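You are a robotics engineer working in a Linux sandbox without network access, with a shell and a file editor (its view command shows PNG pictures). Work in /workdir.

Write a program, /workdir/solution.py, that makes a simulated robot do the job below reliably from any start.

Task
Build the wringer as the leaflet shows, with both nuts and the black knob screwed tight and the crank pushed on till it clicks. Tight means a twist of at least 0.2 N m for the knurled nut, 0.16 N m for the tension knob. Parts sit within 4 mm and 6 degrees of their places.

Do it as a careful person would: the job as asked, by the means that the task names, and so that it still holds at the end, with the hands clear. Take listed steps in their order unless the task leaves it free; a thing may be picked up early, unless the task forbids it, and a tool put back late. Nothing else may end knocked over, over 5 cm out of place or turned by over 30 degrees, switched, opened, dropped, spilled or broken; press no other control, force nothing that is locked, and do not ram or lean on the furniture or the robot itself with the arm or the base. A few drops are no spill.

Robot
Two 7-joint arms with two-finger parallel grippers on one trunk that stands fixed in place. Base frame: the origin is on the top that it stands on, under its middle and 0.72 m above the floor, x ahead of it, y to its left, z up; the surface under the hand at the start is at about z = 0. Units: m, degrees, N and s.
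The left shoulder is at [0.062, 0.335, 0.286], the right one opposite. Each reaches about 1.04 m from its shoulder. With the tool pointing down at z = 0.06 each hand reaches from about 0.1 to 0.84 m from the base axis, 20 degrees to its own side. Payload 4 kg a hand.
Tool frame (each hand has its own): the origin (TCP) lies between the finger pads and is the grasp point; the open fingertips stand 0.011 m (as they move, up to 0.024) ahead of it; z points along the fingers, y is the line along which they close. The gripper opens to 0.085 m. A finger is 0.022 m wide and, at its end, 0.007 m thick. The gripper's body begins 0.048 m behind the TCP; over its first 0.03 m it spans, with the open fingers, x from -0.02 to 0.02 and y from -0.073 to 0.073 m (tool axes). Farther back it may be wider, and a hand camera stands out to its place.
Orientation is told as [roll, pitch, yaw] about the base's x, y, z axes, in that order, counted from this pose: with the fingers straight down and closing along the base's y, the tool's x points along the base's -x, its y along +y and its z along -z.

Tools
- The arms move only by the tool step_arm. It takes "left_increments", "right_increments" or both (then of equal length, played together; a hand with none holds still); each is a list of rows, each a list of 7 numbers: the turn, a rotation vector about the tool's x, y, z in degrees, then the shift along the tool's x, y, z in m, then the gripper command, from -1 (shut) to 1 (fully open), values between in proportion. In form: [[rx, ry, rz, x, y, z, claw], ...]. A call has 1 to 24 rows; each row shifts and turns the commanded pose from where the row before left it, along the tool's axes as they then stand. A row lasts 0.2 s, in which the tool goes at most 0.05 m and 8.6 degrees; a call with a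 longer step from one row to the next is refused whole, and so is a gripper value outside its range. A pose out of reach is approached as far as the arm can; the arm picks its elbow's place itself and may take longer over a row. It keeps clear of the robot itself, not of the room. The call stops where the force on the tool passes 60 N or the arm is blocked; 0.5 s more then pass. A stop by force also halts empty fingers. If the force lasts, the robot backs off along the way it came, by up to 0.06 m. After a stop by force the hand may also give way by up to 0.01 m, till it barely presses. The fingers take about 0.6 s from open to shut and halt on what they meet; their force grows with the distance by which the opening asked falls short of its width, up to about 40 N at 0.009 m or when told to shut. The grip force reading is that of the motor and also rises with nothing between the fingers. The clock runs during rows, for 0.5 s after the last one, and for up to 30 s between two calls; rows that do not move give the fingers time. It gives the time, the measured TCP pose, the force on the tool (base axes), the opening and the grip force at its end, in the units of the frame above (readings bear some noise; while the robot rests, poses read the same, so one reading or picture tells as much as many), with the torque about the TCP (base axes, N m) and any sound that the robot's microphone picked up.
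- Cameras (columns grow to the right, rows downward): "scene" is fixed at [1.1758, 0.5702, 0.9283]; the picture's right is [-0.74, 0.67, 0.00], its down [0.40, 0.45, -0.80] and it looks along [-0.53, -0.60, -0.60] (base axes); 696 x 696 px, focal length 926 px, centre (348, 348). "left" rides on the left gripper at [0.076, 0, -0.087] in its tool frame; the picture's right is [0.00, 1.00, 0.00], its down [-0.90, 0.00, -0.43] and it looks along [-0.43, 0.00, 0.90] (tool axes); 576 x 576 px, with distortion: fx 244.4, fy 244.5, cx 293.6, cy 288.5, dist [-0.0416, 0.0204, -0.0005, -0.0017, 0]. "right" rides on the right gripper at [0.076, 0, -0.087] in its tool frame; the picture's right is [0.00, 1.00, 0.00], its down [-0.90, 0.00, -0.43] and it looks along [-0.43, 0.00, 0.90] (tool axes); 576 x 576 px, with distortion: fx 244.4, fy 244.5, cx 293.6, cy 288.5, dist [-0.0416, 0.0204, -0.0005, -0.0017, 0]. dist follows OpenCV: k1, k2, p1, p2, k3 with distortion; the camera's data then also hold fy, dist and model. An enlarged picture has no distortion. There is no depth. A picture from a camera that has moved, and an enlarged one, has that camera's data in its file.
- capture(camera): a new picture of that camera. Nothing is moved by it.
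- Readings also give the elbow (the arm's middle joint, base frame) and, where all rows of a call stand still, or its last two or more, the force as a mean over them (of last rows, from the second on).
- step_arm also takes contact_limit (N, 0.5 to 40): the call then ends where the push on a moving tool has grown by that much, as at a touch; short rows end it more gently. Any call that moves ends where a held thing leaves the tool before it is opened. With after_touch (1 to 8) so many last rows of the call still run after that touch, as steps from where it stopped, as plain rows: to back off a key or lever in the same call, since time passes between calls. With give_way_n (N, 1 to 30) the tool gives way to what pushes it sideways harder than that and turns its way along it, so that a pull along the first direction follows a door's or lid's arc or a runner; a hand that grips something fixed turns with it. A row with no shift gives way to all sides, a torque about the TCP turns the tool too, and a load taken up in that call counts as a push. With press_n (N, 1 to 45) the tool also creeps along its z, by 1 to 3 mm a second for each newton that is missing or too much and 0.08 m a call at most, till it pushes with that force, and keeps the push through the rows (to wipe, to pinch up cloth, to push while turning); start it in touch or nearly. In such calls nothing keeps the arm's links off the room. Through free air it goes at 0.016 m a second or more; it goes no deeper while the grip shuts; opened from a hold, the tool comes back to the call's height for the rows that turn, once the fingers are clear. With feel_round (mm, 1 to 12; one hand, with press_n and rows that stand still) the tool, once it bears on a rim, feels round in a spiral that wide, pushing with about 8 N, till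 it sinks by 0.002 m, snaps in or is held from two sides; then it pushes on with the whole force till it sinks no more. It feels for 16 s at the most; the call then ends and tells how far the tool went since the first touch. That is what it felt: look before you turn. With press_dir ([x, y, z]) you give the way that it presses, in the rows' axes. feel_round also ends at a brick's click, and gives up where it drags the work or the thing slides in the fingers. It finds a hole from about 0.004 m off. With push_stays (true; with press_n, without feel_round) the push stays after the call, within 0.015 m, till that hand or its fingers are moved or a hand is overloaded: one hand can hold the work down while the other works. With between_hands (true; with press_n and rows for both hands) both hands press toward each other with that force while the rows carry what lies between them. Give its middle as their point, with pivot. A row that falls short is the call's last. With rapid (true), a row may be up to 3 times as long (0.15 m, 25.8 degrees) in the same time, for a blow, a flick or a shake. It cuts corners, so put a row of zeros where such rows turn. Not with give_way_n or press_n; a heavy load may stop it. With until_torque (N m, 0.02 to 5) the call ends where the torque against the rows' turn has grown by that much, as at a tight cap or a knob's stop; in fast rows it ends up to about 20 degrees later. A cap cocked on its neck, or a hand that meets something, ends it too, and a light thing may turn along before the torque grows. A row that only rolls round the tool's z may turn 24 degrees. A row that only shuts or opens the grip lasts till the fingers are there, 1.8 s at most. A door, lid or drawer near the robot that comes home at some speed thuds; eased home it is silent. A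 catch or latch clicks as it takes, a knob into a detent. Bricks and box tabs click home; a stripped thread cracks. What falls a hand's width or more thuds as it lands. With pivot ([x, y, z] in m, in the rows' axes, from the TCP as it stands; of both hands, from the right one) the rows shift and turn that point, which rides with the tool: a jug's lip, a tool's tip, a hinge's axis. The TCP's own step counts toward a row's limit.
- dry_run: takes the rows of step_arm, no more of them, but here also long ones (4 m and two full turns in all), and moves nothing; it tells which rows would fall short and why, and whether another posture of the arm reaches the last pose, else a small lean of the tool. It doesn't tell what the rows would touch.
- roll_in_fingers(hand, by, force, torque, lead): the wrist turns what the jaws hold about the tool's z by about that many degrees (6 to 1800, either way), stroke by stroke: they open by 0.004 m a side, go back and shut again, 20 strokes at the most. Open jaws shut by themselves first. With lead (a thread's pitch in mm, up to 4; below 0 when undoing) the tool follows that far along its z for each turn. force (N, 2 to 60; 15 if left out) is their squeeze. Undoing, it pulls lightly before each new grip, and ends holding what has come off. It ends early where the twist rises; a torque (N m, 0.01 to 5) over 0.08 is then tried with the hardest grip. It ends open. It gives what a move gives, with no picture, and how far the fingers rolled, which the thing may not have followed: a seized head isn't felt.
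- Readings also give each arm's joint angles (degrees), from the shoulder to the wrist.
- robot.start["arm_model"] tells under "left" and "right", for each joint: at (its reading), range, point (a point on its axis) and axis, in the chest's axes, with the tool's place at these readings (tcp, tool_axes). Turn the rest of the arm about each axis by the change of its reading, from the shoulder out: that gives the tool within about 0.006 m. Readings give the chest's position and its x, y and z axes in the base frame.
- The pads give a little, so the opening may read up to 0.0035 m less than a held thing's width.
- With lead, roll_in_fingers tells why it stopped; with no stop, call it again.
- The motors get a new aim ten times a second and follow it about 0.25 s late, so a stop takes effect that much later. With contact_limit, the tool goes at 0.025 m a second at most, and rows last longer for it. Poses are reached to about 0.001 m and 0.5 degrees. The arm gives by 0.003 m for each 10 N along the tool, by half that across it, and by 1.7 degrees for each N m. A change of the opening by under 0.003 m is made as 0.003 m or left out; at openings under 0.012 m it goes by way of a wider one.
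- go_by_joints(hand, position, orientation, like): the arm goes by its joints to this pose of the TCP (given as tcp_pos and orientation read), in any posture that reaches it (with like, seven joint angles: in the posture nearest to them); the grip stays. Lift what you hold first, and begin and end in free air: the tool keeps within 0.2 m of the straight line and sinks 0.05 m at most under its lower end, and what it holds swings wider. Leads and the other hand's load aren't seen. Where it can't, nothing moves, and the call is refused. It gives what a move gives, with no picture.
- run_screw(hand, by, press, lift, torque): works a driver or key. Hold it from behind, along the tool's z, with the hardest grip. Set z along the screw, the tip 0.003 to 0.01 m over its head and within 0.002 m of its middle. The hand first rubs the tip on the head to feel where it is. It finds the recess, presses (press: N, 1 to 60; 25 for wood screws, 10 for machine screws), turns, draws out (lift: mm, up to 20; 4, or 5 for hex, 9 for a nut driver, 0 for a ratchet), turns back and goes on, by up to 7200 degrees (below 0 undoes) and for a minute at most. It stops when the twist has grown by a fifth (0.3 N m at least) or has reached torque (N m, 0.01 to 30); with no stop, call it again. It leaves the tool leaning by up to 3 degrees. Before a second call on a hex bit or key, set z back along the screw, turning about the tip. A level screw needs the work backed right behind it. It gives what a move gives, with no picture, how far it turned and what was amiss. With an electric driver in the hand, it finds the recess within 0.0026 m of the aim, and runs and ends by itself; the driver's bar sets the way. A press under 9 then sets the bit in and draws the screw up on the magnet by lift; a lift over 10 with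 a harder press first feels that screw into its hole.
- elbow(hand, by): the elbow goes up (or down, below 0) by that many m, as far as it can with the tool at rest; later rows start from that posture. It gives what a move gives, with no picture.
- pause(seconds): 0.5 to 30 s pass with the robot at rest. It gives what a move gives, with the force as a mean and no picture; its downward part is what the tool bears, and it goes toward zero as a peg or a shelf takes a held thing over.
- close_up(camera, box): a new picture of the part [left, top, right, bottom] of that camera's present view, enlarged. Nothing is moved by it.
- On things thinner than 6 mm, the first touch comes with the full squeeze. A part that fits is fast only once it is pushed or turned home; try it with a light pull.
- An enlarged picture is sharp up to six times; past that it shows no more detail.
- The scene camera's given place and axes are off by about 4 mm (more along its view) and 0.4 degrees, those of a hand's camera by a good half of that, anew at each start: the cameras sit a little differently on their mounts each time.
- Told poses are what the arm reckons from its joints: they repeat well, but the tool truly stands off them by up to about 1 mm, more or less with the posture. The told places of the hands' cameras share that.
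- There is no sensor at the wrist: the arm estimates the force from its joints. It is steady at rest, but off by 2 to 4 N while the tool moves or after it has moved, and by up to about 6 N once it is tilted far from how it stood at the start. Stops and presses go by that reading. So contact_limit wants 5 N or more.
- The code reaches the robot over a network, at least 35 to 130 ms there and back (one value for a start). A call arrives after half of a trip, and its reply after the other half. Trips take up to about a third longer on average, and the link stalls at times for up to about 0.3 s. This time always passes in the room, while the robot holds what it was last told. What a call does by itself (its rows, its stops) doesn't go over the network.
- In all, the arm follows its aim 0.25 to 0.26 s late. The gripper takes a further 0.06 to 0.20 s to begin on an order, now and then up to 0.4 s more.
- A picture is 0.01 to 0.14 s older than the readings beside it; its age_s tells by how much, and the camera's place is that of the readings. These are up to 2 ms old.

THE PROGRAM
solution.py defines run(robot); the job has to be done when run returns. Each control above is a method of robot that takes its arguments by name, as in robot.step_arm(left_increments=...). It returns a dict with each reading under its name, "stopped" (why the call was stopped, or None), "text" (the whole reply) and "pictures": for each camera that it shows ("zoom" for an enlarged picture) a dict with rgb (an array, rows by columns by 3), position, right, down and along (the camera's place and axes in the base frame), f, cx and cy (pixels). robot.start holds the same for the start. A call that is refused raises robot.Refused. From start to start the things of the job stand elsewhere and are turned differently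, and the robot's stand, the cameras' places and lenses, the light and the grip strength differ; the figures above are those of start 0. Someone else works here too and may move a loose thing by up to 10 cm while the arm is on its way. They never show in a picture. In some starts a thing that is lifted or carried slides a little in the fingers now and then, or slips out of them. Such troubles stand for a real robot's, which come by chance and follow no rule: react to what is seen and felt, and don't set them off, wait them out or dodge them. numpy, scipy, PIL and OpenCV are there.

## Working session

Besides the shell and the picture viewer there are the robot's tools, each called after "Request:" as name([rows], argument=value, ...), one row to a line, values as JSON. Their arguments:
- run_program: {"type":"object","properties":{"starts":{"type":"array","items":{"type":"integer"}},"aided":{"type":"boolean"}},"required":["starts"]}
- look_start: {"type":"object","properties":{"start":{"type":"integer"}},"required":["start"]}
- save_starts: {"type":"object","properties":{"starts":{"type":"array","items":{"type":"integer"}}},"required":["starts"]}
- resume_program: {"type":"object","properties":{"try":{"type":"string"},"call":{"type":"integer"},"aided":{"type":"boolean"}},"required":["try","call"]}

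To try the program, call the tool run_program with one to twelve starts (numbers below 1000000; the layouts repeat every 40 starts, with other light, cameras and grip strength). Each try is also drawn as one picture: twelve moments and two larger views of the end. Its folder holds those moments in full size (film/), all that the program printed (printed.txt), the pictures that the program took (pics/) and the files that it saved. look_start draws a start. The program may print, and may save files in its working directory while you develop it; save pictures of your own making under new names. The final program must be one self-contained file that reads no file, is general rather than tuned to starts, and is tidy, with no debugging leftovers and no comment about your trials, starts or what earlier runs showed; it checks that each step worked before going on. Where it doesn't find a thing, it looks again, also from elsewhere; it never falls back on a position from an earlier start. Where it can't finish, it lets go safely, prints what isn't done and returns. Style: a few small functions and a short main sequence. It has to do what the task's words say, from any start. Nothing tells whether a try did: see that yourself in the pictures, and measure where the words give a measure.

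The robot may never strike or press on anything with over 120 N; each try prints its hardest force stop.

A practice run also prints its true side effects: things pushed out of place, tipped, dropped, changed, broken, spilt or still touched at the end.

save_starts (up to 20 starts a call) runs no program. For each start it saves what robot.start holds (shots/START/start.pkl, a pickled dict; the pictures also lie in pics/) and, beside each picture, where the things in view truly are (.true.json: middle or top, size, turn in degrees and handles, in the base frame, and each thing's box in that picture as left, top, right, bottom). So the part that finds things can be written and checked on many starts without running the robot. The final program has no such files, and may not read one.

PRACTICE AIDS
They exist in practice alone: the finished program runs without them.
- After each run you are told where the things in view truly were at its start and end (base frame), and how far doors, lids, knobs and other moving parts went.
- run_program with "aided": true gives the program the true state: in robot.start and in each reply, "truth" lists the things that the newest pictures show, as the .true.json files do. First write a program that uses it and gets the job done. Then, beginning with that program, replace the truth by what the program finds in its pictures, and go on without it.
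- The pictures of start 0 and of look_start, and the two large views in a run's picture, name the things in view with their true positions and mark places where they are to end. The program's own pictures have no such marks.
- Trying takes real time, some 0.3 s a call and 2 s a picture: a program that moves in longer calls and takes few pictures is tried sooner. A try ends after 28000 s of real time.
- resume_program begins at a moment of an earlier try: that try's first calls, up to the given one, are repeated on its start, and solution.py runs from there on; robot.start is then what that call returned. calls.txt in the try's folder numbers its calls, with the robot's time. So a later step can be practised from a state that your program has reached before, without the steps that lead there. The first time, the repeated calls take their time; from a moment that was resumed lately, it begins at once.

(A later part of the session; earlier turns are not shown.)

```bash
cd /workdir && cat src/70_job.py
```

```text
# ---------------------------------------------------------------- taking a part and bringing it to its place

IN_HAND = (1.5, 1, 3, 1, 5, 1)
TOUCH = 8
TRIES = 12


def around(shape, at, margin):
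    return apply(at, box(*zip(shape.corners.min(0) - margin, shape.corners.max(0) + margin)))


def inspect(hand, bench, plan):
    """Look at a loose part from beside and from behind the planned grip and note how it lies; False if it has moved."""
    part, behind, bodies = plan.part, plan.tool @ shift(z=-STAND_OFF), obstacles(bench, None)
    beside = max((behind @ shift(x, y, -35) for x, y in ((0, 60), (0, -60), (50, 0), (-50, 0))),
                 key=lambda tool: (hand.joints_for(tool) is not None, clearance(tool, plan.opening, bodies)))
    views, shape, others = [], part.kind.shape, bench.standing(part)
    for tool in (beside, behind):
        hand.travel(tool, bench.bodies())
        views.append(hand.look(around(shape, part.at, 14)))
    found = polished(part.kind, fit(shape, part.at, views, others), views, others)
    if found.share < SURE:
        anew = bench.search(part.kind, views, apply(part.at, shape.middle), 60 + shape.radius, part)
        found = best([found, anew] if anew else [found])
    if found.share < LIKELY:
        bench.forget(part)
        raise Mishap(f"the {part.kind.name} is no longer where it was")
    moved = apply(found.at, shape.middle) - apply(part.at, shape.middle)
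    part.at = found.at
    return np.linalg.norm(moved) < 10


def close_on(hand, tool, width, squeeze=np.inf):
    """Come down the tool's axis, feeling for anything in the way, and shut the fingers on a thing so wide."""
    reached = hand.move(tool @ shift(z=-12), 10, contact_limit=TOUCH)
    reached = reached and hand.follow([tool @ shift(z=-back) for back in (9, 6, 3, 0)], contact_limit=TOUCH)
    if reached or hand.is_near(tool, 3, 3):
        hand.grip(width - squeeze)
        if abs(hand.opening - width) < min(5.5, squeeze - 1.5):
            return
        hand.grip(max(width, hand.opening) + 15)
    hand.move(hand.pose @ shift(z=-40), 20)
    raise Mishap("the fingers did not close on the part")


def take(hand, bench, plan):
    behind = plan.tool @ shift(z=-STAND_OFF)
    hand.command = plan.opening
    if hand.is_near(behind, 15, 12):
        hand.move(behind)
    else:
        hand.travel(behind, bench.bodies())
    close_on(hand, plan.tool, plan.grip.width, plan.part.kind.squeeze)
    bench.loose.remove(plan.part)
    held = inverse(hand.pose) @ plan.part.at @ plan.twin
    hand.load = Part(plan.part.kind, shift(y=(inverse(plan.grip.at) - held)[1, 3]) @ held, plan.grip.width)
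    hand.move(shift(z=25) @ hand.pose, 9)


def track_frame(bench, views, others=()):
    """Follow the frame if it has shifted; a real jump has to be borne out by many edges."""
    shape = BRIDGED_FRAME if bench.is_bridged() else FRAME
    others = [*others] + [body for body in bench.standing() if body[0] not in (FRAME, BRIDGE)]
    found = fit(shape, level(bench.frame), views, others, (2, 2, 0.8, 0.05, 0.05, 0.5))
    if found.share < LIKELY:
        found = shaken(shape, found, views, others, (9, 9, 0.8, 0.05, 0.05, 3), np.eye(3))
    if found.share > LIKELY and (found.merit > 1 or close(found.at, bench.frame, 4, 2)):
        bench.frame = found.at


def tip_offset(bench, step, goal, view, others):
    """How far across the way in the tip that a part goes onto stands from its seat."""
    name, tip, play = step.onto
    host = min((part for part in bench.fitted if part.kind.name == name), key=lambda part: np.linalg.norm((part.at - goal)[:3, 3]))
    found = fit(host.kind.shape, bench.frame @ host.at, [view], others + bench.standing(host), play)
    if found.share > LIKELY:
        host.at = inverse(bench.frame) @ found.at
    offset = apply(host.at, tip) - goal[:3, 3]
    return np.clip(offset - step.way * (offset @ step.way), -3, 3)


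def sight(hand, bench, step, goal):
    """Look at the held part and the frame in one picture; returns the tool's pose with the part at its goal."""
    load, shape = hand.load, hand.load.kind.shape
    mouth = bench.frame @ pose(-step.way * step.entry) @ goal
    view = hand.look(np.vstack([around(shape, hand.pose @ load.at, 10), around(shape, mouth, 30), around(shape, bench.frame @ goal, 0)]))
    axes = view.tool[:3, :3]
    held = fit(shape, view.tool @ load.at, [view], [], IN_HAND, axes)
    slid = shaken(shape, held, [view], [], (8, 1, 8, 1, 12, 1), axes)
    held = slid if slid.evidence > 1.17 * held.evidence else held
    if held.share > LIKELY:
        load.at = inverse(view.tool) @ held.at
    others = [(shape, view.tool @ load.at)]
    track_frame(bench, [view], others)
    if step.onto:
        goal = pose(tip_offset(bench, step, goal, view, others)) @ goal
    return bench.frame @ goal @ inverse(load.at)


def aim(hand, bench, step, goal, back):
    """Sight the held part on its goal, once more if that takes a real move; returns the tool's pose at the goal."""
    seated = sight(hand, bench, step, goal)
    if hand.is_near(back @ seated, 7, 5):
        return seated
    if np.isinf(strain([seated, back @ seated], hand) + crowding([(seated, hand.load.width)], obstacles(bench, None))):
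        raise Mishap(f"the {step.kind.name} has slid too far in the fingers")
    hand.move(back @ seated, 10, contact_limit=TOUCH)
    return sight(hand, bench, step, goal)


def slide_in(hand, seated, way, entry):
    """Bring the held part along its way till it touches; returns how far short of its seat that leaves it."""
    def short():
        return (seated - hand.pose)[:3, 3] @ way

    def push(limit):
        hand.follow([pose(-way * rise) @ seated for rise in np.arange(short() - 2, -5, -3)], contact_limit=limit)

    if hand.move(pose(-way * (entry + 6)) @ seated, 8, contact_limit=TOUCH):
        push(TOUCH)
    if entry and 3 < short() < entry + 5:
        hand.follow([hand.pose] * 4, press_n=12, feel_round=3, press_dir=(way @ hand.pose[:3, :3]).tolist())
        if 3 < short():
            push(TOUCH + 4)
    return short()


def deliver(hand, bench, step, goal):
    """Carry the held part to a goal (the frame's own frame) and let it go there; returns where that was."""
    way = bench.frame[:3, :3] @ step.way
    back = pose(-way * (step.entry + HOVER))
    hand.travel(back @ bench.frame @ goal @ inverse(hand.load.at), bench.bodies())
    for allowed in (3, 4, 5, 6):
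        seated = aim(hand, bench, step, goal, back)
        if -7 < slide_in(hand, seated, way, step.entry) < (min(step.entry * 0.6, allowed) if step.entry else 3 * allowed):
            break
        hand.move(back @ seated, 10)
    else:
        raise Mishap(f"the {step.kind.name} would not go in")
    load, hand.load = hand.load, None
    at = hand.pose @ load.at
    hand.grip(load.width + RELEASE)
    hand.move(hand.pose @ shift(z=-40), 10, contact_limit=15)
    hand.move(shift(z=max(25, step.entry)) @ hand.pose)
    return at


def set_down(hand, bench, goal):
    kind = hand.load.kind
    bench.loose.append(Part(kind, deliver(hand, bench, Step(kind, [goal], 0, []), goal)))


def put_aside(hand, bench):
    """Lay the held part down on a free spot."""
    load, grip = hand.load, Grip(inverse(hand.load.at), hand.load.width, 0)
    for ups in (load.kind.ups, [(hand.pose @ load.at)[2, :3]]):
        rests = lying_places(bench, load, ups, hand)
        _, index = way_to_leave(rests, grip, -Z, 0, MOST_LEAN, obstacles(bench, None), hand)
        if index is not None:
            return set_down(hand, bench, inverse(bench.frame) @ rests[index])
    raise Mishap(f"there is no room to lay the {load.kind.name} down")


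def seen_near(hand, bench, kind, seats, slack, without=None):
    """Look for a part at any of these seats, from more places if in doubt; returns its fit and how far off it lies."""
    def judge(views):
        others, results = bench.standing(without), []
        for seat in bench.frame @ np.array(seats):
            found = fit(shape, seat, views, others, (2, 2, 2, 3, 3, 3))
            found = shaken(shape, found, views, others) if len(views) > 1 else found
            moved = apply(found.at, shape.corners) - apply(seat, shape.corners)
            results.append((found, max(np.abs(moved[:, 2]).max(), np.linalg.norm(moved.mean(0)))))
        return max(results, key=lambda result: result[0].merit)

    shape, spot = kind.shape, apply(bench.frame @ seats[0], kind.shape.middle)
    found, off = judge([hand.look(around(shape, bench.frame @ seats[0], 25))])
    if found.share < SURE or off > slack:
        views = two_views(hand, bench, spot, 430, shape.radius + 40, (-90, 90))
        track_frame(bench, views)
        found, off = judge(views)
    return found, off


def is_seated(hand, bench, step, seat, left_at):
    """Whether a part that left the fingers at this pose now sits in its seat; if not, it is noted as loose or missing."""
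    bench.last_seen[step.kind] = apply(left_at, step.kind.shape.middle)
    from_seat = inverse(bench.frame @ seat) @ left_at
    if np.linalg.norm(from_seat[:2, 3]) > 30:
        return False
    seat = seat @ heading(from_seat) if step.pitch else seat
    found, off = seen_near(hand, bench, step.kind, [seat], step.slack)
    if found.share > LIKELY and off < step.slack:
        bench.fitted.append(Part(step.kind, seat))
        return True
    if found.share > SURE:
        bench.loose.append(Part(step.kind, found.at))
    raise Mishap(f"the {step.kind.name} is not in its seat")


def choose(hand, bench, step, seat, parts):
    plan = min((plan_step(bench, step, seat, part, hand) for part in parts), key=lambda plan: plan.cost)
    if plan.cost == np.inf:
        bench.forget(parts[0])
        raise Mishap(f"there is no way to grip the {step.kind.name}")
    return plan


def bring(hand, bench, step, seat):
    """Take a part of the step's kind to its seat, or to a better place to start from; True if it is seated."""
    if step.kind in bench.missing():
        hand.command = FULLY_OPEN
        look_for(hand, bench, step.kind)
    plan = choose(hand, bench, step, seat, [part for part in bench.loose if part.kind is step.kind])
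    hand.command = min(plan.opening + 15, FULLY_OPEN)
    if not inspect(hand, bench, plan):
        return False
    plan = choose(hand, bench, step, seat, [plan.part])
    take(hand, bench, plan)
    if plan.seats:
        return is_seated(hand, bench, step, seat, deliver(hand, bench, step, plan.goal))
    set_down(hand, bench, plan.goal)
    return False


def fit_part(hand, bench, step, seat, tries=TRIES):
    for _ in range(tries):
        try:
            if hand.lost:
                left_at, hand.load, hand.lost = hand.pose @ hand.load.at, None, False
                if is_seated(hand, bench, step, seat, left_at):
                    return
            if hand.load:
                put_aside(hand, bench)
                track_frame(bench, two_views(hand, bench, bench.frame[:3, 3] + 100 * Z, 430, 200))
            if bring(hand, bench, step, seat):
                return
        except Mishap as mishap:
            print(f"Trying again: {mishap}.")
    raise Mishap(f"the {step.kind.name} could not be fitted")


def stow_knob(hand, bench):
    """Stand the knob in its holder if it lies where it could roll off the table; False if that has to wait for room."""
    knob = next((part for part in bench.loose if part.kind is STOW.kind), None)
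    if knob is None or not 30 < angle(knob.at[:3, 2], Z) < 150:
        return True
    if plan_step(bench, STOW, STOW.seats[0], knob, hand).cost > 30:
        return False
    with suppress(Mishap):
        fit_part(hand, bench, STOW, STOW.seats[0], tries=5)
        bench.loose.append(Part(STOW.kind, bench.frame @ bench.fitted.pop().at))
    return True


# ---------------------------------------------------------------- tightening, and the crank's click

THREAD_TURNS, TIGHT = 6, 0.32


def grip_fitted(hand, bench, part, grips, twins):
    """Shut the fingers on a fitted part with the easiest of the grips."""
    at, bodies = bench.frame @ part.at, obstacles(bench, part)
    options = [(*way_to_take(replace(part.kind, twins=twins), at, grip, bodies, hand), grip) for grip in grips]
    _, choice, grip = min(options, key=lambda option: option[0] + option[2].cost)
    if choice is None:
        raise Mishap(f"the {part.kind.name} is out of reach")
    tool, hand.command = at @ choice[0] @ grip.at, choice[1]
    hand.travel(tool @ shift(z=-45), bench.bodies())
    close_on(hand, tool, grip.width)
    return grip


def wind(hand, bench, step, part):
    """Turn a threaded part till the twist has twice in a row risen to tight; False if it doesn't."""
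    grip = grip_fitted(hand, bench, part, [grip for grip in step.grips if lean(grip.at) < 1], part.kind.twins)
    tight = 0
    for _ in range(7):
        stopped = hand.call("roll_in_fingers", hand=hand.name, by=1800, lead=step.pitch, torque=TIGHT)
        tight = tight + 1 if "torque asked for" in (stopped or "") else 0
        if tight == 2:
            break
    hand.grip(grip.width + 15)
    hand.move(shift(z=50) @ hand.pose)
    return tight == 2


def screw_down(hand, bench, step):
    """Turn the part that was fitted last till it is tight and seen to be home."""
    part = bench.fitted[-1]
    homes = [shift(z=-THREAD_TURNS * step.pitch) @ part.at @ turn(Z, spin) for spin in range(0, 60, 12)]
    for _ in range(3):
        try:
            tight = wind(hand, bench, step, part)
        except Mishap as mishap:
            print(f"Trying again: {mishap}.")
            tight = False
        found, off = seen_near(hand, bench, part.kind, homes, 3, part)
        if found.share > LIKELY:
            seen = inverse(bench.frame) @ found.at
            part.at = shift(*part.at[:2, 3], seen[2, 3]) @ heading(seen)
        if tight and off < 3:
            return
    raise Mishap(f"the {part.kind.name} did not come tight")


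def poke(hand, bench, part, point, way):
    """The easiest pose in which the shut fingertips touch a point of a part, to push it along a way."""
    options, bodies = [], obstacles(bench, part)
    for tilt, aside, roll in itertools.product(range(25, 76, 10), (0, -20, 20), range(0, 360, 90)):
        axes = turn(Z, aside) @ turn(np.cross(-Z, way), tilt) @ turn(Z, roll) @ DOWN
        pads = apply(axes, np.vstack(fingers(0).pieces[:2]))
        tool = pose(point - pads[pads @ way > (pads @ way).max() - 1.5].mean(0)) @ axes
        if np.isfinite(strain([tool, pose(-30 * way) @ tool, shift(z=200) @ tool], hand)):
            options.append((abs(tilt - 55) / 15 + abs(aside) / 15 + (hand.joints_for(tool)[6] / 130) ** 4, tool))
    _, tool = cheapest(options, lambda tool: crowding([(tool, 0), (pose(-30 * way) @ tool, 0)], bodies))
    if tool is None:
        raise Mishap(f"the {part.kind.name} is out of reach")
    return tool


def push_crank(left, right, bench):
    """Hold the wringer by its bridge with one hand and push the crank with the other, harder and harder till it clicks."""
    crank, bridge = bench.fitted[-1], next(part for part in bench.fitted if part.kind.name == "bridge")
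    way = -bench.frame[:3, 1]
    tool = poke(left, bench, crank, apply(bench.frame @ crank.at, (0, 25.6, 0)), way)
    grip_fitted(right, bench, bridge, pinches((0, -65, 7), X, 60, 7, NEAR_UPRIGHT), [np.eye(4)])
    try:
        left.command = 0
        left.travel(pose(-30 * way) @ tool, bench.bodies())
        left.move(pose(5 * way) @ tool, 5, contact_limit=TOUCH)
        for force in (15, 25, 35, 45):
            if not left.clicked:
                left.follow([left.pose] * 8, press_n=force, press_dir=(way @ left.pose[:3, :3]).tolist())
        if not left.clicked:
            left.move(pose(16 * way) @ tool, 1)
        left.move(pose(-30 * way) @ tool, 10)
    finally:
        right.grip(FULLY_OPEN)
        right.move(right.pose @ shift(z=-60), 15)


def click_crank(left, right, bench):
    for _ in range(3):
        if left.clicked or right.clicked:
            return
        try:
            push_crank(left, right, bench)
        except Mishap as mishap:
            print(f"Trying again: {mishap}.")
    if not left.clicked:
        raise Mishap("the crank did not click")


# ---------------------------------------------------------------- the job

def make_room(left, right):
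    for hand in (left, right):
        hand.move(shift(z=max(0, ALOFT - hand.pose[2, 3])) @ hand.pose)
    left.swing_to(PARKED["left"])


def assemble(left, right, bench, todo):
    stowed = False
    while todo:
        stowed = stowed or stow_knob(right, bench)
        step, seat = todo[0]
        right.clicked = False
        fit_part(right, bench, step, seat)
        if step.pitch:
            screw_down(right, bench, step)
        if step.kind.name == "crank":
            click_crank(left, right, bench)
        todo.pop(0)


def withdraw(hand, bench):
    """Lay down whatever is still held, and take the hand out of the way."""
    with suppress(Mishap):
        if hand.load and not hand.lost:
            put_aside(hand, bench)
    with suppress(Mishap):
        hand.load = None
        hand.park(bench.bodies())


def run(robot):
    left, right, bench = Hand(robot, "left"), Hand(robot, "right"), Bench()
    todo = [(step, seat) for step in LEAFLET for seat in step.seats]
    try:
        make_room(left, right)
        take_stock(right, bench)
        assemble(left, right, bench, todo)
    except Mishap as mishap:
        print(f"Stopped: {mishap}. Not done: {', '.join(step.kind.name for step, _ in todo)}.")
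    for hand in (left, right):
        withdraw(hand, bench)
```

```bash
cd /workdir && for s in 32 36 39; do echo "=== $s"; grep -v '^   \[\|^   look' runs/023_start$s/log.txt | cut -c1-200 | grep -B7 -A14 MISHAP; done
```

```text
=== 32
  is_seated (0.0s) 
== STEP 9 bar call 295 wall 710 cpu 54
  choose (0.1s) bar cost 0.5 seats True w 26 open 43 lean 0/0 part [ 435.  -544.9   16.6] [ 0.   0.  90.2] goal [  0.   0. 179.] [0. 0. 0.]
    shaken 0.81->0.81/50
  inspect (0.5s) [ 435.3 -545.4   16.7] [ 0.   0.  90.2] err[ 0.3 -0.4 -0.3] tilt 0.0/0
  choose (0.0s) bar cost 0.5 seats True w 26 open 43 lean 0/0 part [ 435.3 -545.4   16.7] [ 0.   0.  90.2] goal [  0.   0. 179.] [0. 0. 0.]
  take (0.0s) held-vs-plan [-0.5 -0.2  0.4] [-0.3 -0.1 -0.1]
  deliver MISHAP: the bar slipped out
  is_seated (0.0s) 
  find (1.6s) bar 0.63/53 [ 436.3 -544.1   17.8] [-0.5  7.2 90.2] err[ 0.3 -0.6  0.8] tilt 7.2/0
  look_for (2.0s) 
  choose (0.0s) bar cost 0.6 seats True w 26 open 43 lean 7/0 part [ 436.3 -544.1   17.8] [-0.5  7.2 90.2] goal [  0.   0. 179.] [0. 0. 0.]
    shaken 0.78->0.78/50
  inspect (0.5s) [ 435.9 -543.8   17.1] [-0.4  3.5 90.3] err[-0.2 -0.6  0.1] tilt 3.5/0
  choose (0.0s) bar cost 0.5 seats True w 26 open 43 lean 3/0 part [ 435.9 -543.8   17.1] [-0.4  3.5 90.3] goal [  0.   0. 179.] [0. 0. 0.]
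  take (0.0s) held-vs-plan [-0.2 -0.  -0.5] [-0.1  0.2  0. ]
    shaken 0.78->0.78/18
  track_frame (0.0s) 0.82/33 [ 350.9 -330.1    0.5] [-0.  -0.   0.3]
  sight (0.2s) held change (tool axes) [0.  0.  2.2] [ 0.   1.  -0.2] seated [ 350.9 -350.6  202.9] [-179.9    1.2  -89.9] err[ 0.3  0.5 -0.2] tilt 1.1/3
  slide_in (0.0s) SHORT -0.3 off [ 1.   1.2 -0.3]
  deliver (0.3s) 
  seen_near (0.2s) bar 0.88/26 OFF 1.8 vs seat [ 1.2  1.2 -0.4] [0.  0.2 0. ] err[1.  0.2 0.2] tilt 0.2/0
=== 36
  track_frame (0.1s) 0.83/31 [ 400.4 -279.1   -0.2] [ 0. -0. -0.]
  sight (0.2s) held change (tool axes) [-0.6  0.2 -1.3] [-0.  -0.3  0.1] seated [ 400.7 -299.6  200. ] [179.8  -0.6 -90. ] err[-0.5  1.6  0.6] tilt 0.5/0
  slide_in (0.0s) SHORT 1.1 off [0.4 0.  1.1]
  deliver (0.3s) 
  seen_near (0.2s) bar 0.86/26 OFF 1.5 vs seat [1.4 0.4 0.1] [-0.1  1.3 -0.2] err[-0.1  1.2 -0.1] tilt 1.3/2
  is_seated (0.2s) 
== STEP 10 bridge call 322 wall 671 cpu 37
  choose MISHAP: there is no way to grip the bridge
  find (0.6s) bridge 0.80/63 [ 538.2 -714.2    9.6] [ -0.1 -18.3  90.9] err[ 1.2  1.6 -0.8] tilt 18.3/19
  look_for (1.0s) 
  choose (1.4s) bridge cost 14.0 seats True w 60 open 77 lean 27/20 part [ 538.2 -714.2    9.6] [ -0.1 -18.3  90.9] goal [  0.   0. 199.] [0. 0. 0.]
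    shaken 0.85->0.85/51
  inspect (0.5s) [ 538.2 -714.7   10.6] [  0.1  18.3 -89.1] err[1.2 1.1 0.3] tilt 18.3/19
  choose (1.7s) bridge cost 12.2 seats True w 60 open 77 lean 27/20 part [ 538.2 -714.7   10.6] [  0.1  18.3 -89.1] goal [  0.   0. 199.] [0. 0. 0.]
  take (0.0s) held-vs-plan [ 0.1 -0.1  1.1] [-0.2 -0.  -0.1]
    shaken 0.83->0.83/21
  track_frame (0.0s) 0.77/7 [ 399.9 -278.7    0.3] [-0.  -0.  -0.1]
  sight (0.2s) held change (tool axes) [-0.6  0.  -0.5] [ 0.7 -0.1  0.4] seated [ 399.7 -263.8  221.7] [179.4 -20.1  90.2] err[-0.2  0.2  0.7] tilt 0.8/1
  slide_in (0.0s) SHORT 0.7 off [ 0.5 -0.   0.7]
  deliver (0.2s) 
  seen_near (0.2s) bridge 0.92/23 OFF 1.1 vs seat [0.7 0.6 0.6] [0.  0.1 0. ] err[-0.4  0.9  1. ] tilt 0.1/0
  is_seated (0.2s) 
=== 39
  seen_near (0.1s) block 0.88/26 OFF 1.3 vs seat [-0.6  0.4 -0.5] [ 0.1  2.  -0.2] err[ 0.3  0.4 -0.8] tilt 2.0/2
  is_seated (0.1s) 
== STEP 7 buffer call 235 wall 550 cpu 32
  choose (0.6s) buffer cost 0.8 seats True w 22 open 39 lean 0/0 part [530.6 -32.1   7.5] [  0.    0.  168.9] goal [   0. -125.  163.] [0. 0. 0.]
    shaken 0.92->0.92/44
  inspect (0.3s) [530.9 -32.2   8.3] [ -0.    0.  -25.7] err[ 0.9 -0.2 -0.7] tilt 0.0/0
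  choose (0.2s) buffer cost 0.3 seats True w 22 open 39 lean 0/0 part [530.9 -32.2   8.3] [ -0.    0.  -25.7] goal [   0. -125.  163.] [0. 0. 0.]
  take MISHAP: the fingers did not close on the part
  choose (0.4s) buffer cost 0.3 seats True w 22 open 39 lean 0/0 part [530.9 -32.2   8.3] [ -0.    0.  -25.7] goal [   0. -125.  163.] [0. 0. 0.]
    shaken 0.00->0.00/36
  find (0.4s) buffer 0.90/11 [578.9 -15.1   8.6] [   0.    -0.  -107.1] err[ 0.9 -0.1 -0.4] tilt 0.0/0
  inspect (1.6s) [578.9 -15.1   8.6] [   0.    -0.  -107.1] err[ 0.9 -0.1 -0.4] tilt 0.0/0
  choose (0.3s) buffer cost 0.3 seats True w 22 open 39 lean 0/0 part [578.9 -15.1   8.6] [   0.    -0.  -107.1] goal [   0. -125.  163.] [0. 0. 0.]
    shaken 0.91->0.91/44
  inspect (0.3s) [578.7 -15.   24.1] [180.   -0.  -97.2] err[ 0.7  0.  -0.9] tilt 180.0/0
  choose (0.2s) buffer cost 0.5 seats True w 22 open 39 lean 0/0 part [578.7 -15.   24.1] [180.   -0.  -97.2] goal [   0. -125.  163.] [0. 0. 0.]
  take (0.0s) held-vs-plan [-0.5  0.   0.9] [0.1 0.1 0. ]
    shaken 0.88->0.88/16
  track_frame (0.0s) 0.73/15 [ 401.2 -280.3    0.1] [-0.   0.  -0.2]
  tip_offset (0.0s) 0.82/24 [ 0.4 -0.5  0. ]
  sight (0.1s) held change (tool axes) [-0.7 -0.   0.1] [ 0.  -0.7  0. ] seated [ 402.3 -405.7  192.3] [179.8  -0.5  -0.1] err[-0.5  0.  -0.5] tilt 0.8/0
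  slide_in (0.0s) SHORT -0.2 off [-0.5  0.3 -0.2]
```

```bash
cd /workdir && cat dev/build.sh && cat dev/trace.py && cat dev/full_main.py && cat dev/names.py && nproc && df -h /workdir | tail -1
```

```text
#!/bin/bash
# build.sh [dev files...] : src + dev layers -> solution.py
cd /workdir; cat src/*.py "$@" > solution.py; python3 -c "import ast;ast.parse(open('solution.py').read())" && wc -l solution.py

# ================================================================ DEV TRACE (not part of the final program)
import pickle,time,os,sys
cv2.setNumThreads(1)
np.set_printoptions(precision=1,suppress=True,linewidth=200)
class T: calls=0;looks=0;bench=None;hands=None;truth={};t0=time.time();tag=''
def P(*a):
    with open('log.txt','a') as f:print(*a,file=f)
def brief(t):return f"{t[:3,3]} {Rotation.from_matrix(t[:3,:3]).as_euler('xyz',degrees=True)}"
def state(b):return dict(board=b.board,frame=b.frame,last_seen={k.name:v for k,v in b.last_seen.items()},loose=[(p.kind.name,p.at) for p in b.loose],fitted=[(p.kind.name,p.at) for p in b.fitted])
class Spy:
    def __init__(s,robot):s.r=robot;s.start=robot.start;s.Refused=robot.Refused;s.tiles=[]
    def __getattr__(s,name):
        def f(**k):
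            r=getattr(s.r,name)(**k);T.calls+=1
            if 'truth' in r:
                tr=r['truth'];T.truth=tr['things'] if isinstance(tr,dict) else tr
            if name=='close_up':
                s.tiles.append({a:b for a,b in r['pictures']['zoom'].items() if a!='rgb'}|{'call':T.calls});return r
            h=k.get('hand') or ('left' if 'left_increments' in k else 'right')
            o={a:(len(b) if a.endswith('increments') else b) for a,b in k.items() if a not in('hand','position','orientation','like','press_dir')}
            extra=[l for l in r['text'].split('\n') if not l.startswith(('left_','right_','chest','time','left joints','right joints','truth','stopped','heard')) and l.strip()]
            P(f"   [{T.calls}] {r['time']:.1f} {name[:5]} {h[0]} {list(o.values()) if len(o)==1 else o} p{np.array(r[h+'_tcp_pos'])*1000} o{r[h+'_orientation']} F{r[h+'_force']} w{r[h+'_grip_width']*1000:.1f} j{np.array(r[h+'_joint angles']).round().astype(int)}",('STOP '+r['stopped'][:90]) if r['stopped'] else '',('HEARD '+str(r['heard'])) if r.get('heard') else '',' | '.join(extra)[:260])
            return r
        return f
_look=Hand.look
def look(self,points):
    self.robot.tiles=[];v=_look(self,points);T.looks+=1
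    rec=dict(n=T.looks,tag=T.tag,tiles=self.robot.tiles,mount=self.mount,correction=self.correction,opening=round(self.opening),truth=T.truth,state=state(T.bench),load=self.load and (self.load.kind.name,self.load.at))
    with open('looks.pkl','ab') as f:pickle.dump(rec,f)
    P(f'   look #{T.looks} {T.tag} f={v.f:.0f} calls {rec["tiles"][0]["call"]}..');return v
Hand.look=look
def traced(name,show=lambda r,*a:''):
    g=globals()[name]
    def f(*a,**k):
        old=T.tag;T.tag=name;t=time.process_time()
        try:r=g(*a,**k)
        except Mishap as m:P(f'  {name} MISHAP: {m}');raise
        finally:T.tag=old
        P(f'  {name} ({time.process_time()-t:.1f}s)',show(r,*a));return r
    globals()[name]=f
NAMES={'fork':'bearing fork','block':'pressure block','buffer':'rubber buffer','bar':'pressure bar','bridge':'bridge plate','nut':'knurled nut','knob':'tension knob'}
def versus(kind,at,truth=None):
    c=apply(at,kind.shape.middle);tr=[x for x in (truth or T.truth) if x['name']==NAMES.get(kind.name,kind.name)]
    if not tr:return ''
    x=min(tr,key=lambda x:np.linalg.norm(np.array(x['centre'])*1000-c))
    return f"err{c-np.array(x['centre'])*1000} tilt {angle(at[:3,2],Z):.1f}/{x['tilt']}"
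def showfit(kind,f):return f'{kind.name} none' if not f else f'{kind.name} {f.share:.2f}/{f.amount:.0f} {brief(f.at)} {versus(kind,f.at)}'
traced('find',lambda r,k,*a:showfit(k,r))
_bench=Bench.__init__
def bench_init(self):_bench(self);T.bench=self
Bench.__init__=bench_init
def rel(t):return brief(inverse(T.bench.frame)@t)
traced('choose',lambda p,h,b,st,*a:f"{st.kind.name} cost {p.cost:.1f} seats {p.seats} w {p.grip.width} open {p.opening} lean {lean(p.tool):.0f}/{lean(b.frame@p.goal@p.grip.at):.0f} part {brief(p.part.at)} goal {brief(p.goal)}")
_fit=fit
def fit(*a,**k):
    T.fit=r=_fit(*a,**k);return r
_shaken=shaken
def shaken(shape,f,*a,**k):
    r=_shaken(shape,f,*a,**k)
    if T.tag in('inspect','sight','seen_near'):P(f'    shaken {f.share:.2f}->{r.share:.2f}/{r.amount:.0f}')
    return r
traced('inspect',lambda r,h,b,p:f"{brief(p.part.at)} {versus(p.part.kind,p.part.at)}")
traced('take',lambda r,h,b,p:f"held-vs-plan {brief(h.load.at@p.grip.at)}")
_sight=sight
def sight(h,b,*a):
    T.held0,T.frame0=h.load.at,b.frame;return _sight(h,b,*a)
traced('track_frame',lambda r,b,*a:f"{T.fit.share:.2f}/{T.fit.amount:.0f} {brief(b.frame)}")
traced('tip_offset',lambda r,*a:f"{T.fit.share:.2f}/{T.fit.amount:.0f} {r}")
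traced('sight',lambda r,h,b,*a:f"held change (tool axes) {apply(h.load.at,h.load.kind.shape.middle)-apply(T.held0,h.load.kind.shape.middle)} {untwist(h.load.at@inverse(T.held0))[3:]} seated {brief(r)} {versus(h.load.kind,h.pose@h.load.at)}")
traced('slide_in',lambda r,h,seated,*a:f"SHORT {r:.1f} off {(h.pose-seated)[:3,3]}")
traced('seen_near',lambda r,h,b,k,seats,*a:f"{k.name} {r[0].share:.2f}/{r[0].amount:.0f} OFF {r[1]:.1f} vs seat {brief(inverse(b.frame@seats[0])@r[0].at)} {versus(k,r[0].at)}")
for n in('put_aside','look_for','screw_down','push_crank','is_seated','deliver','take_stock','stow_knob'):traced(n)
_fit_part=fit_part
def fit_part(hand,bench,step,seat,**k):
    n='stow' if step is STOW else len(bench.fitted)-1;P(f'== STEP {n} {step.kind.name} call {T.calls} wall {time.time()-T.t0:.0f} cpu {time.process_time():.0f}')
    pickle.dump(dict(bench=state(bench),calls=T.calls,hands={k:{a:b for a,b in vars(h).items() if a not in('robot','reply')} for k,h in T.hands.items()}),open(f'state{n}.pkl','wb'))
    _fit_part(hand,bench,step,seat,**k)
_hand=Hand.__init__
def hand_init(self,robot,name):
    T.hands=T.hands or {};T.hands[name]=self
    if RESUME:vars(self).update(SAVED['hands'][name]);self.robot,self.reply=robot,robot.start
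    else:_hand(self,robot,name)
Hand.__init__=hand_init
RESUME=None
_run=run
def run(robot):
    global SAVED,make_room,take_stock,assemble
    if RESUME:
        SAVED=pickle.load(open(f'/workdir/runs/{RESUME[0]}/state{RESUME[1]}.pkl','rb'));T.calls=SAVED['calls'];_assemble=assemble
        def make_room(*a):pass
        def take_stock(h,b):
            s=SAVED['bench'];b.board,b.frame=s['board'],s['frame'];b.loose=[Part(KINDS[n],a) for n,a in s['loose']];b.fitted=[Part(KINDS[n],a) for n,a in s['fitted']]
        def assemble(l,r,b,todo):
            del todo[:RESUME[1]];del todo[RESUME[2]:];_assemble(l,r,b,todo)
    _run(Spy(robot));P(f'END wall {time.time()-T.t0:.0f} cpu {time.process_time():.0f}')
# crude undefined/unused name check
import ast,builtins,glob
src=''.join(open(f).read() for f in sorted(glob.glob('/workdir/src/*.py')));t=ast.parse(src)
defined=set(dir(builtins));used={};top=set()
for n in ast.walk(t):
    if isinstance(n,(ast.FunctionDef,ast.ClassDef)):defined.add(n.name);top.add(n.name)
    elif isinstance(n,ast.arg):defined.add(n.arg)
    elif isinstance(n,ast.alias):defined.add(n.asname or n.name);top.add(n.asname or n.name)
    elif isinstance(n,ast.ExceptHandler) and n.name:defined.add(n.name)
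    elif isinstance(n,ast.Name):
        if isinstance(n.ctx,ast.Store):defined.add(n.id);top.add(n.id)
        else:used[n.id]=1
    elif isinstance(n,ast.Attribute):used['.'+n.attr]=1
print('undefined',[u for u in used if u[0]!='.' and u not in defined]);print('unused',[d for d in top if d not in used and '.'+d not in used])
print('long',[(i+1,len(l)) for i,l in enumerate(src.split('\n')) if len(l)>140])
2
/dev/vda        252G  7.6G   74G  10% /
```

```bash
cd /workdir && rm -rf src_bak5 && cp -r src src_bak5 && cat dev/sub.py && awk 'length>132 {print FILENAME":"FNR": "length}' src/*.py | wc -l && awk 'length>140 {print FILENAME":"FNR": "$0}' src/*.py; awk '{n[int(length/10)*10]++} END {for (k in n) print k, n[k]}' src/*.py | sort -n | tail -6
```

```text
def sub(p,pairs):
    p='/workdir/'+p;s=open(p).read()
    for a,b in pairs:
        assert s.count(a)==1,(p,a,s.count(a))
        s=s.replace(a,b)
    open(p,'w').write(s)
16
src/20_parts.py:59: RACKS = Shape([box((x - 3.5, x + 3.5), (y - half, y + half), (9, 17)) for x in (15, 155) for y, half in ((-215, 13), (-293, 23), (-385, 28))])
src/35_leaflet.py:84:     Step(KINDS["crank"], [shift(0, 142, 94)], 17, pinches((0, 13, 0), X, 21, 10, range(-45, -14, 5)) + all_round((0, 54, -58.8), Z, 21, 3, 1),
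src/60_plan.py:81:         return crowding([(tool, opening)] + [(tool @ shift(z=-back), opening) for back in (15, 40, STAND_OFF)], bodies + [(kind.shape, at)]) \
src/60_plan.py:123:     places = [pose(spot - apply(rest, shape.middle) * (1, 1, 0) - Z * lowest(shape, rest)) @ rest for rest in sum(resting(*ups, step=30), [])]
src/60_plan.py:151:     ends[len(nodes) - 1] = ([bench.frame @ seat @ leeway for leeway in step.leeway], bench.frame[:3, :3] @ step.way, step.entry, step.lean, 0)
90 71
100 91
110 62
120 44
130 19
140 6
```

```bash
cd /workdir && awk 'length>128 {print FILENAME":"FNR": "length": "$0}' src/*.py
```

```text
src/20_parts.py:59: 142: RACKS = Shape([box((x - 3.5, x + 3.5), (y - half, y + half), (9, 17)) for x in (15, 155) for y, half in ((-215, 13), (-293, 23), (-385, 28))])
src/25_kinds.py:19: 132:     return [[turn(Z, yaw) @ turn(Y, tilt) for yaw in np.arange(0, 360, 18 / max(np.sin(np.radians(tilt)), 0.05))] for tilt in tilts]
src/25_kinds.py:57: 137:     Kind("pressure roller", ROLLER, RED, 42, MIDDLE, resting(Z, step=3, period=180), [a @ b for a in turns(Z, 2) for b in turns(Y, 36)]),
src/25_kinds.py:66: 130:     Kind("block", BLOCK, GREY, 26, LEFT_END, resting(Z, period=180) + resting(Y, X, (0, 8, -7), (4, 0, -3)), turns(Z, 2), (Z, Y)),
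src/35_leaflet.py:40: 131:     return [Grip(shift(*corner) @ turn(Y, degrees) @ shift(*-np.array(corner)) @ grip.at, grip.width, grip.cost) for grip in grips]
src/35_leaflet.py:68: 132:     Step(KINDS["drip pan"], [shift(z=25)], 5, along(14, 58, 7), [np.eye(4), shift(z=3.5) @ turn(Y, 7), shift(z=6.5) @ turn(Y, 13)]),
src/35_leaflet.py:79: 131:     Step(KINDS["knob"], [shift(z=196.5)], 17, side_on(all_round((0, 0, 38), X, 35, 5) + all_round((0, 0, 38), Y, 38, 5, 1), 38 * Z)
src/35_leaflet.py:82: 134:     Step(KINDS["feed board"], [shift(62, 0, 101)], 9, slanted(pinches((0.35, 0, 8), X, 46.7, 5, (-15, 0, 15), 0, 18), 10, (-23, 0, 8))
src/35_leaflet.py:84: 142:     Step(KINDS["crank"], [shift(0, 142, 94)], 17, pinches((0, 13, 0), X, 21, 10, range(-45, -14, 5)) + all_round((0, 54, -58.8), Z, 21, 3, 1),
src/40_views.py:67: 129:         profile = sum(cv2.remap(self.lab, np.float32(line + k * beside), None, cv2.INTER_LINEAR, borderMode=cv2.BORDER_REPLICATE)
src/40_views.py:99: 129:     """Move a shape till its edges lie on those in the views; spread tells how far it may shift along and turn about the axes."""
src/45_search.py:38: 136:     inner, outer = (view.sample(layers, (shifts + np.float32(points + s * across).ravel()).reshape(len(moves), -1, 3)) for s in (-1, 1))
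src/45_search.py:90: 134:         starts = [pivot @ twist(s * step) @ inverse(pivot) @ found.at for step in np.diag(strides) for s in SIDES if step.sum() > 1.6]
src/45_search.py:103: 136:     fits = [found] + [fit(shape, found.at @ pose(centre) @ turn(axis, 180) @ pose(-centre), views, others) for centre, axis in turnings]
src/45_search.py:137: 135:         return -8 < lowest(kind.shape, found.at) - floors[0] < 34 and coloured_share(kind.shape, found.at, views, tints, others) > 0.15
src/50_arm.py:118: 132:             count = int(max(np.linalg.norm((b - a)[:3]) / ROW_SHIFT, (np.linalg.norm((b - a)[3:6]) + abs(b - a)[6]) / ROW_TURN)) + 1
src/50_arm.py:142: 133:             if joints is not None and 1000 * self.reading("elbow")[2] < SHOULDER[2] + UPPER_ARM * np.cos(np.radians(joints[1])) - 40:
src/50_arm.py:157: 135:         tiles = [self.robot.close_up(camera=self.name, box=np.r_[corner + (u, v), corner + (u, v) + size].tolist())["pictures"]["zoom"]
src/55_bench.py:33: 140:         return [kind for kind in KINDS.values() for _ in range(needed.get(kind, 0) - sum(p.kind is kind for p in self.loose + self.fitted))]
src/55_bench.py:82: 132:         note_parts(bench, [kind for kind in bench.missing() if kind.zone != zone], views[zone], apply(bench.board, zone), 260, SURE)
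src/55_bench.py:96: 139:         note_parts(bench, [k for k in bench.missing() if k is kind], two_views(hand, bench, spot, height, reach), spot, reach + 20, LIKELY)
src/60_plan.py:81: 142:         return crowding([(tool, opening)] + [(tool @ shift(z=-back), opening) for back in (15, 40, STAND_OFF)], bodies + [(kind.shape, at)]) \
src/60_plan.py:123: 142:     places = [pose(spot - apply(rest, shape.middle) * (1, 1, 0) - Z * lowest(shape, rest)) @ rest for rest in sum(resting(*ups, step=30), [])]
src/60_plan.py:124: 130:     return [at for at in places if all(min(gap(shape, at, *other), gap(*other, shape, at)) > 3 for other in bench.standing(part))]
src/60_plan.py:151: 142:     ends[len(nodes) - 1] = ([bench.frame @ seat @ leeway for leeway in step.leeway], bench.frame[:3, :3] @ step.way, step.entry, step.lean, 0)
src/70_job.py:75: 131:     host = min((part for part in bench.fitted if part.kind.name == name), key=lambda part: np.linalg.norm((part.at - goal)[:3, 3]))
src/70_job.py:87: 137:     view = hand.look(np.vstack([around(shape, hand.pose @ load.at, 10), around(shape, mouth, 30), around(shape, bench.frame @ goal, 0)]))
```

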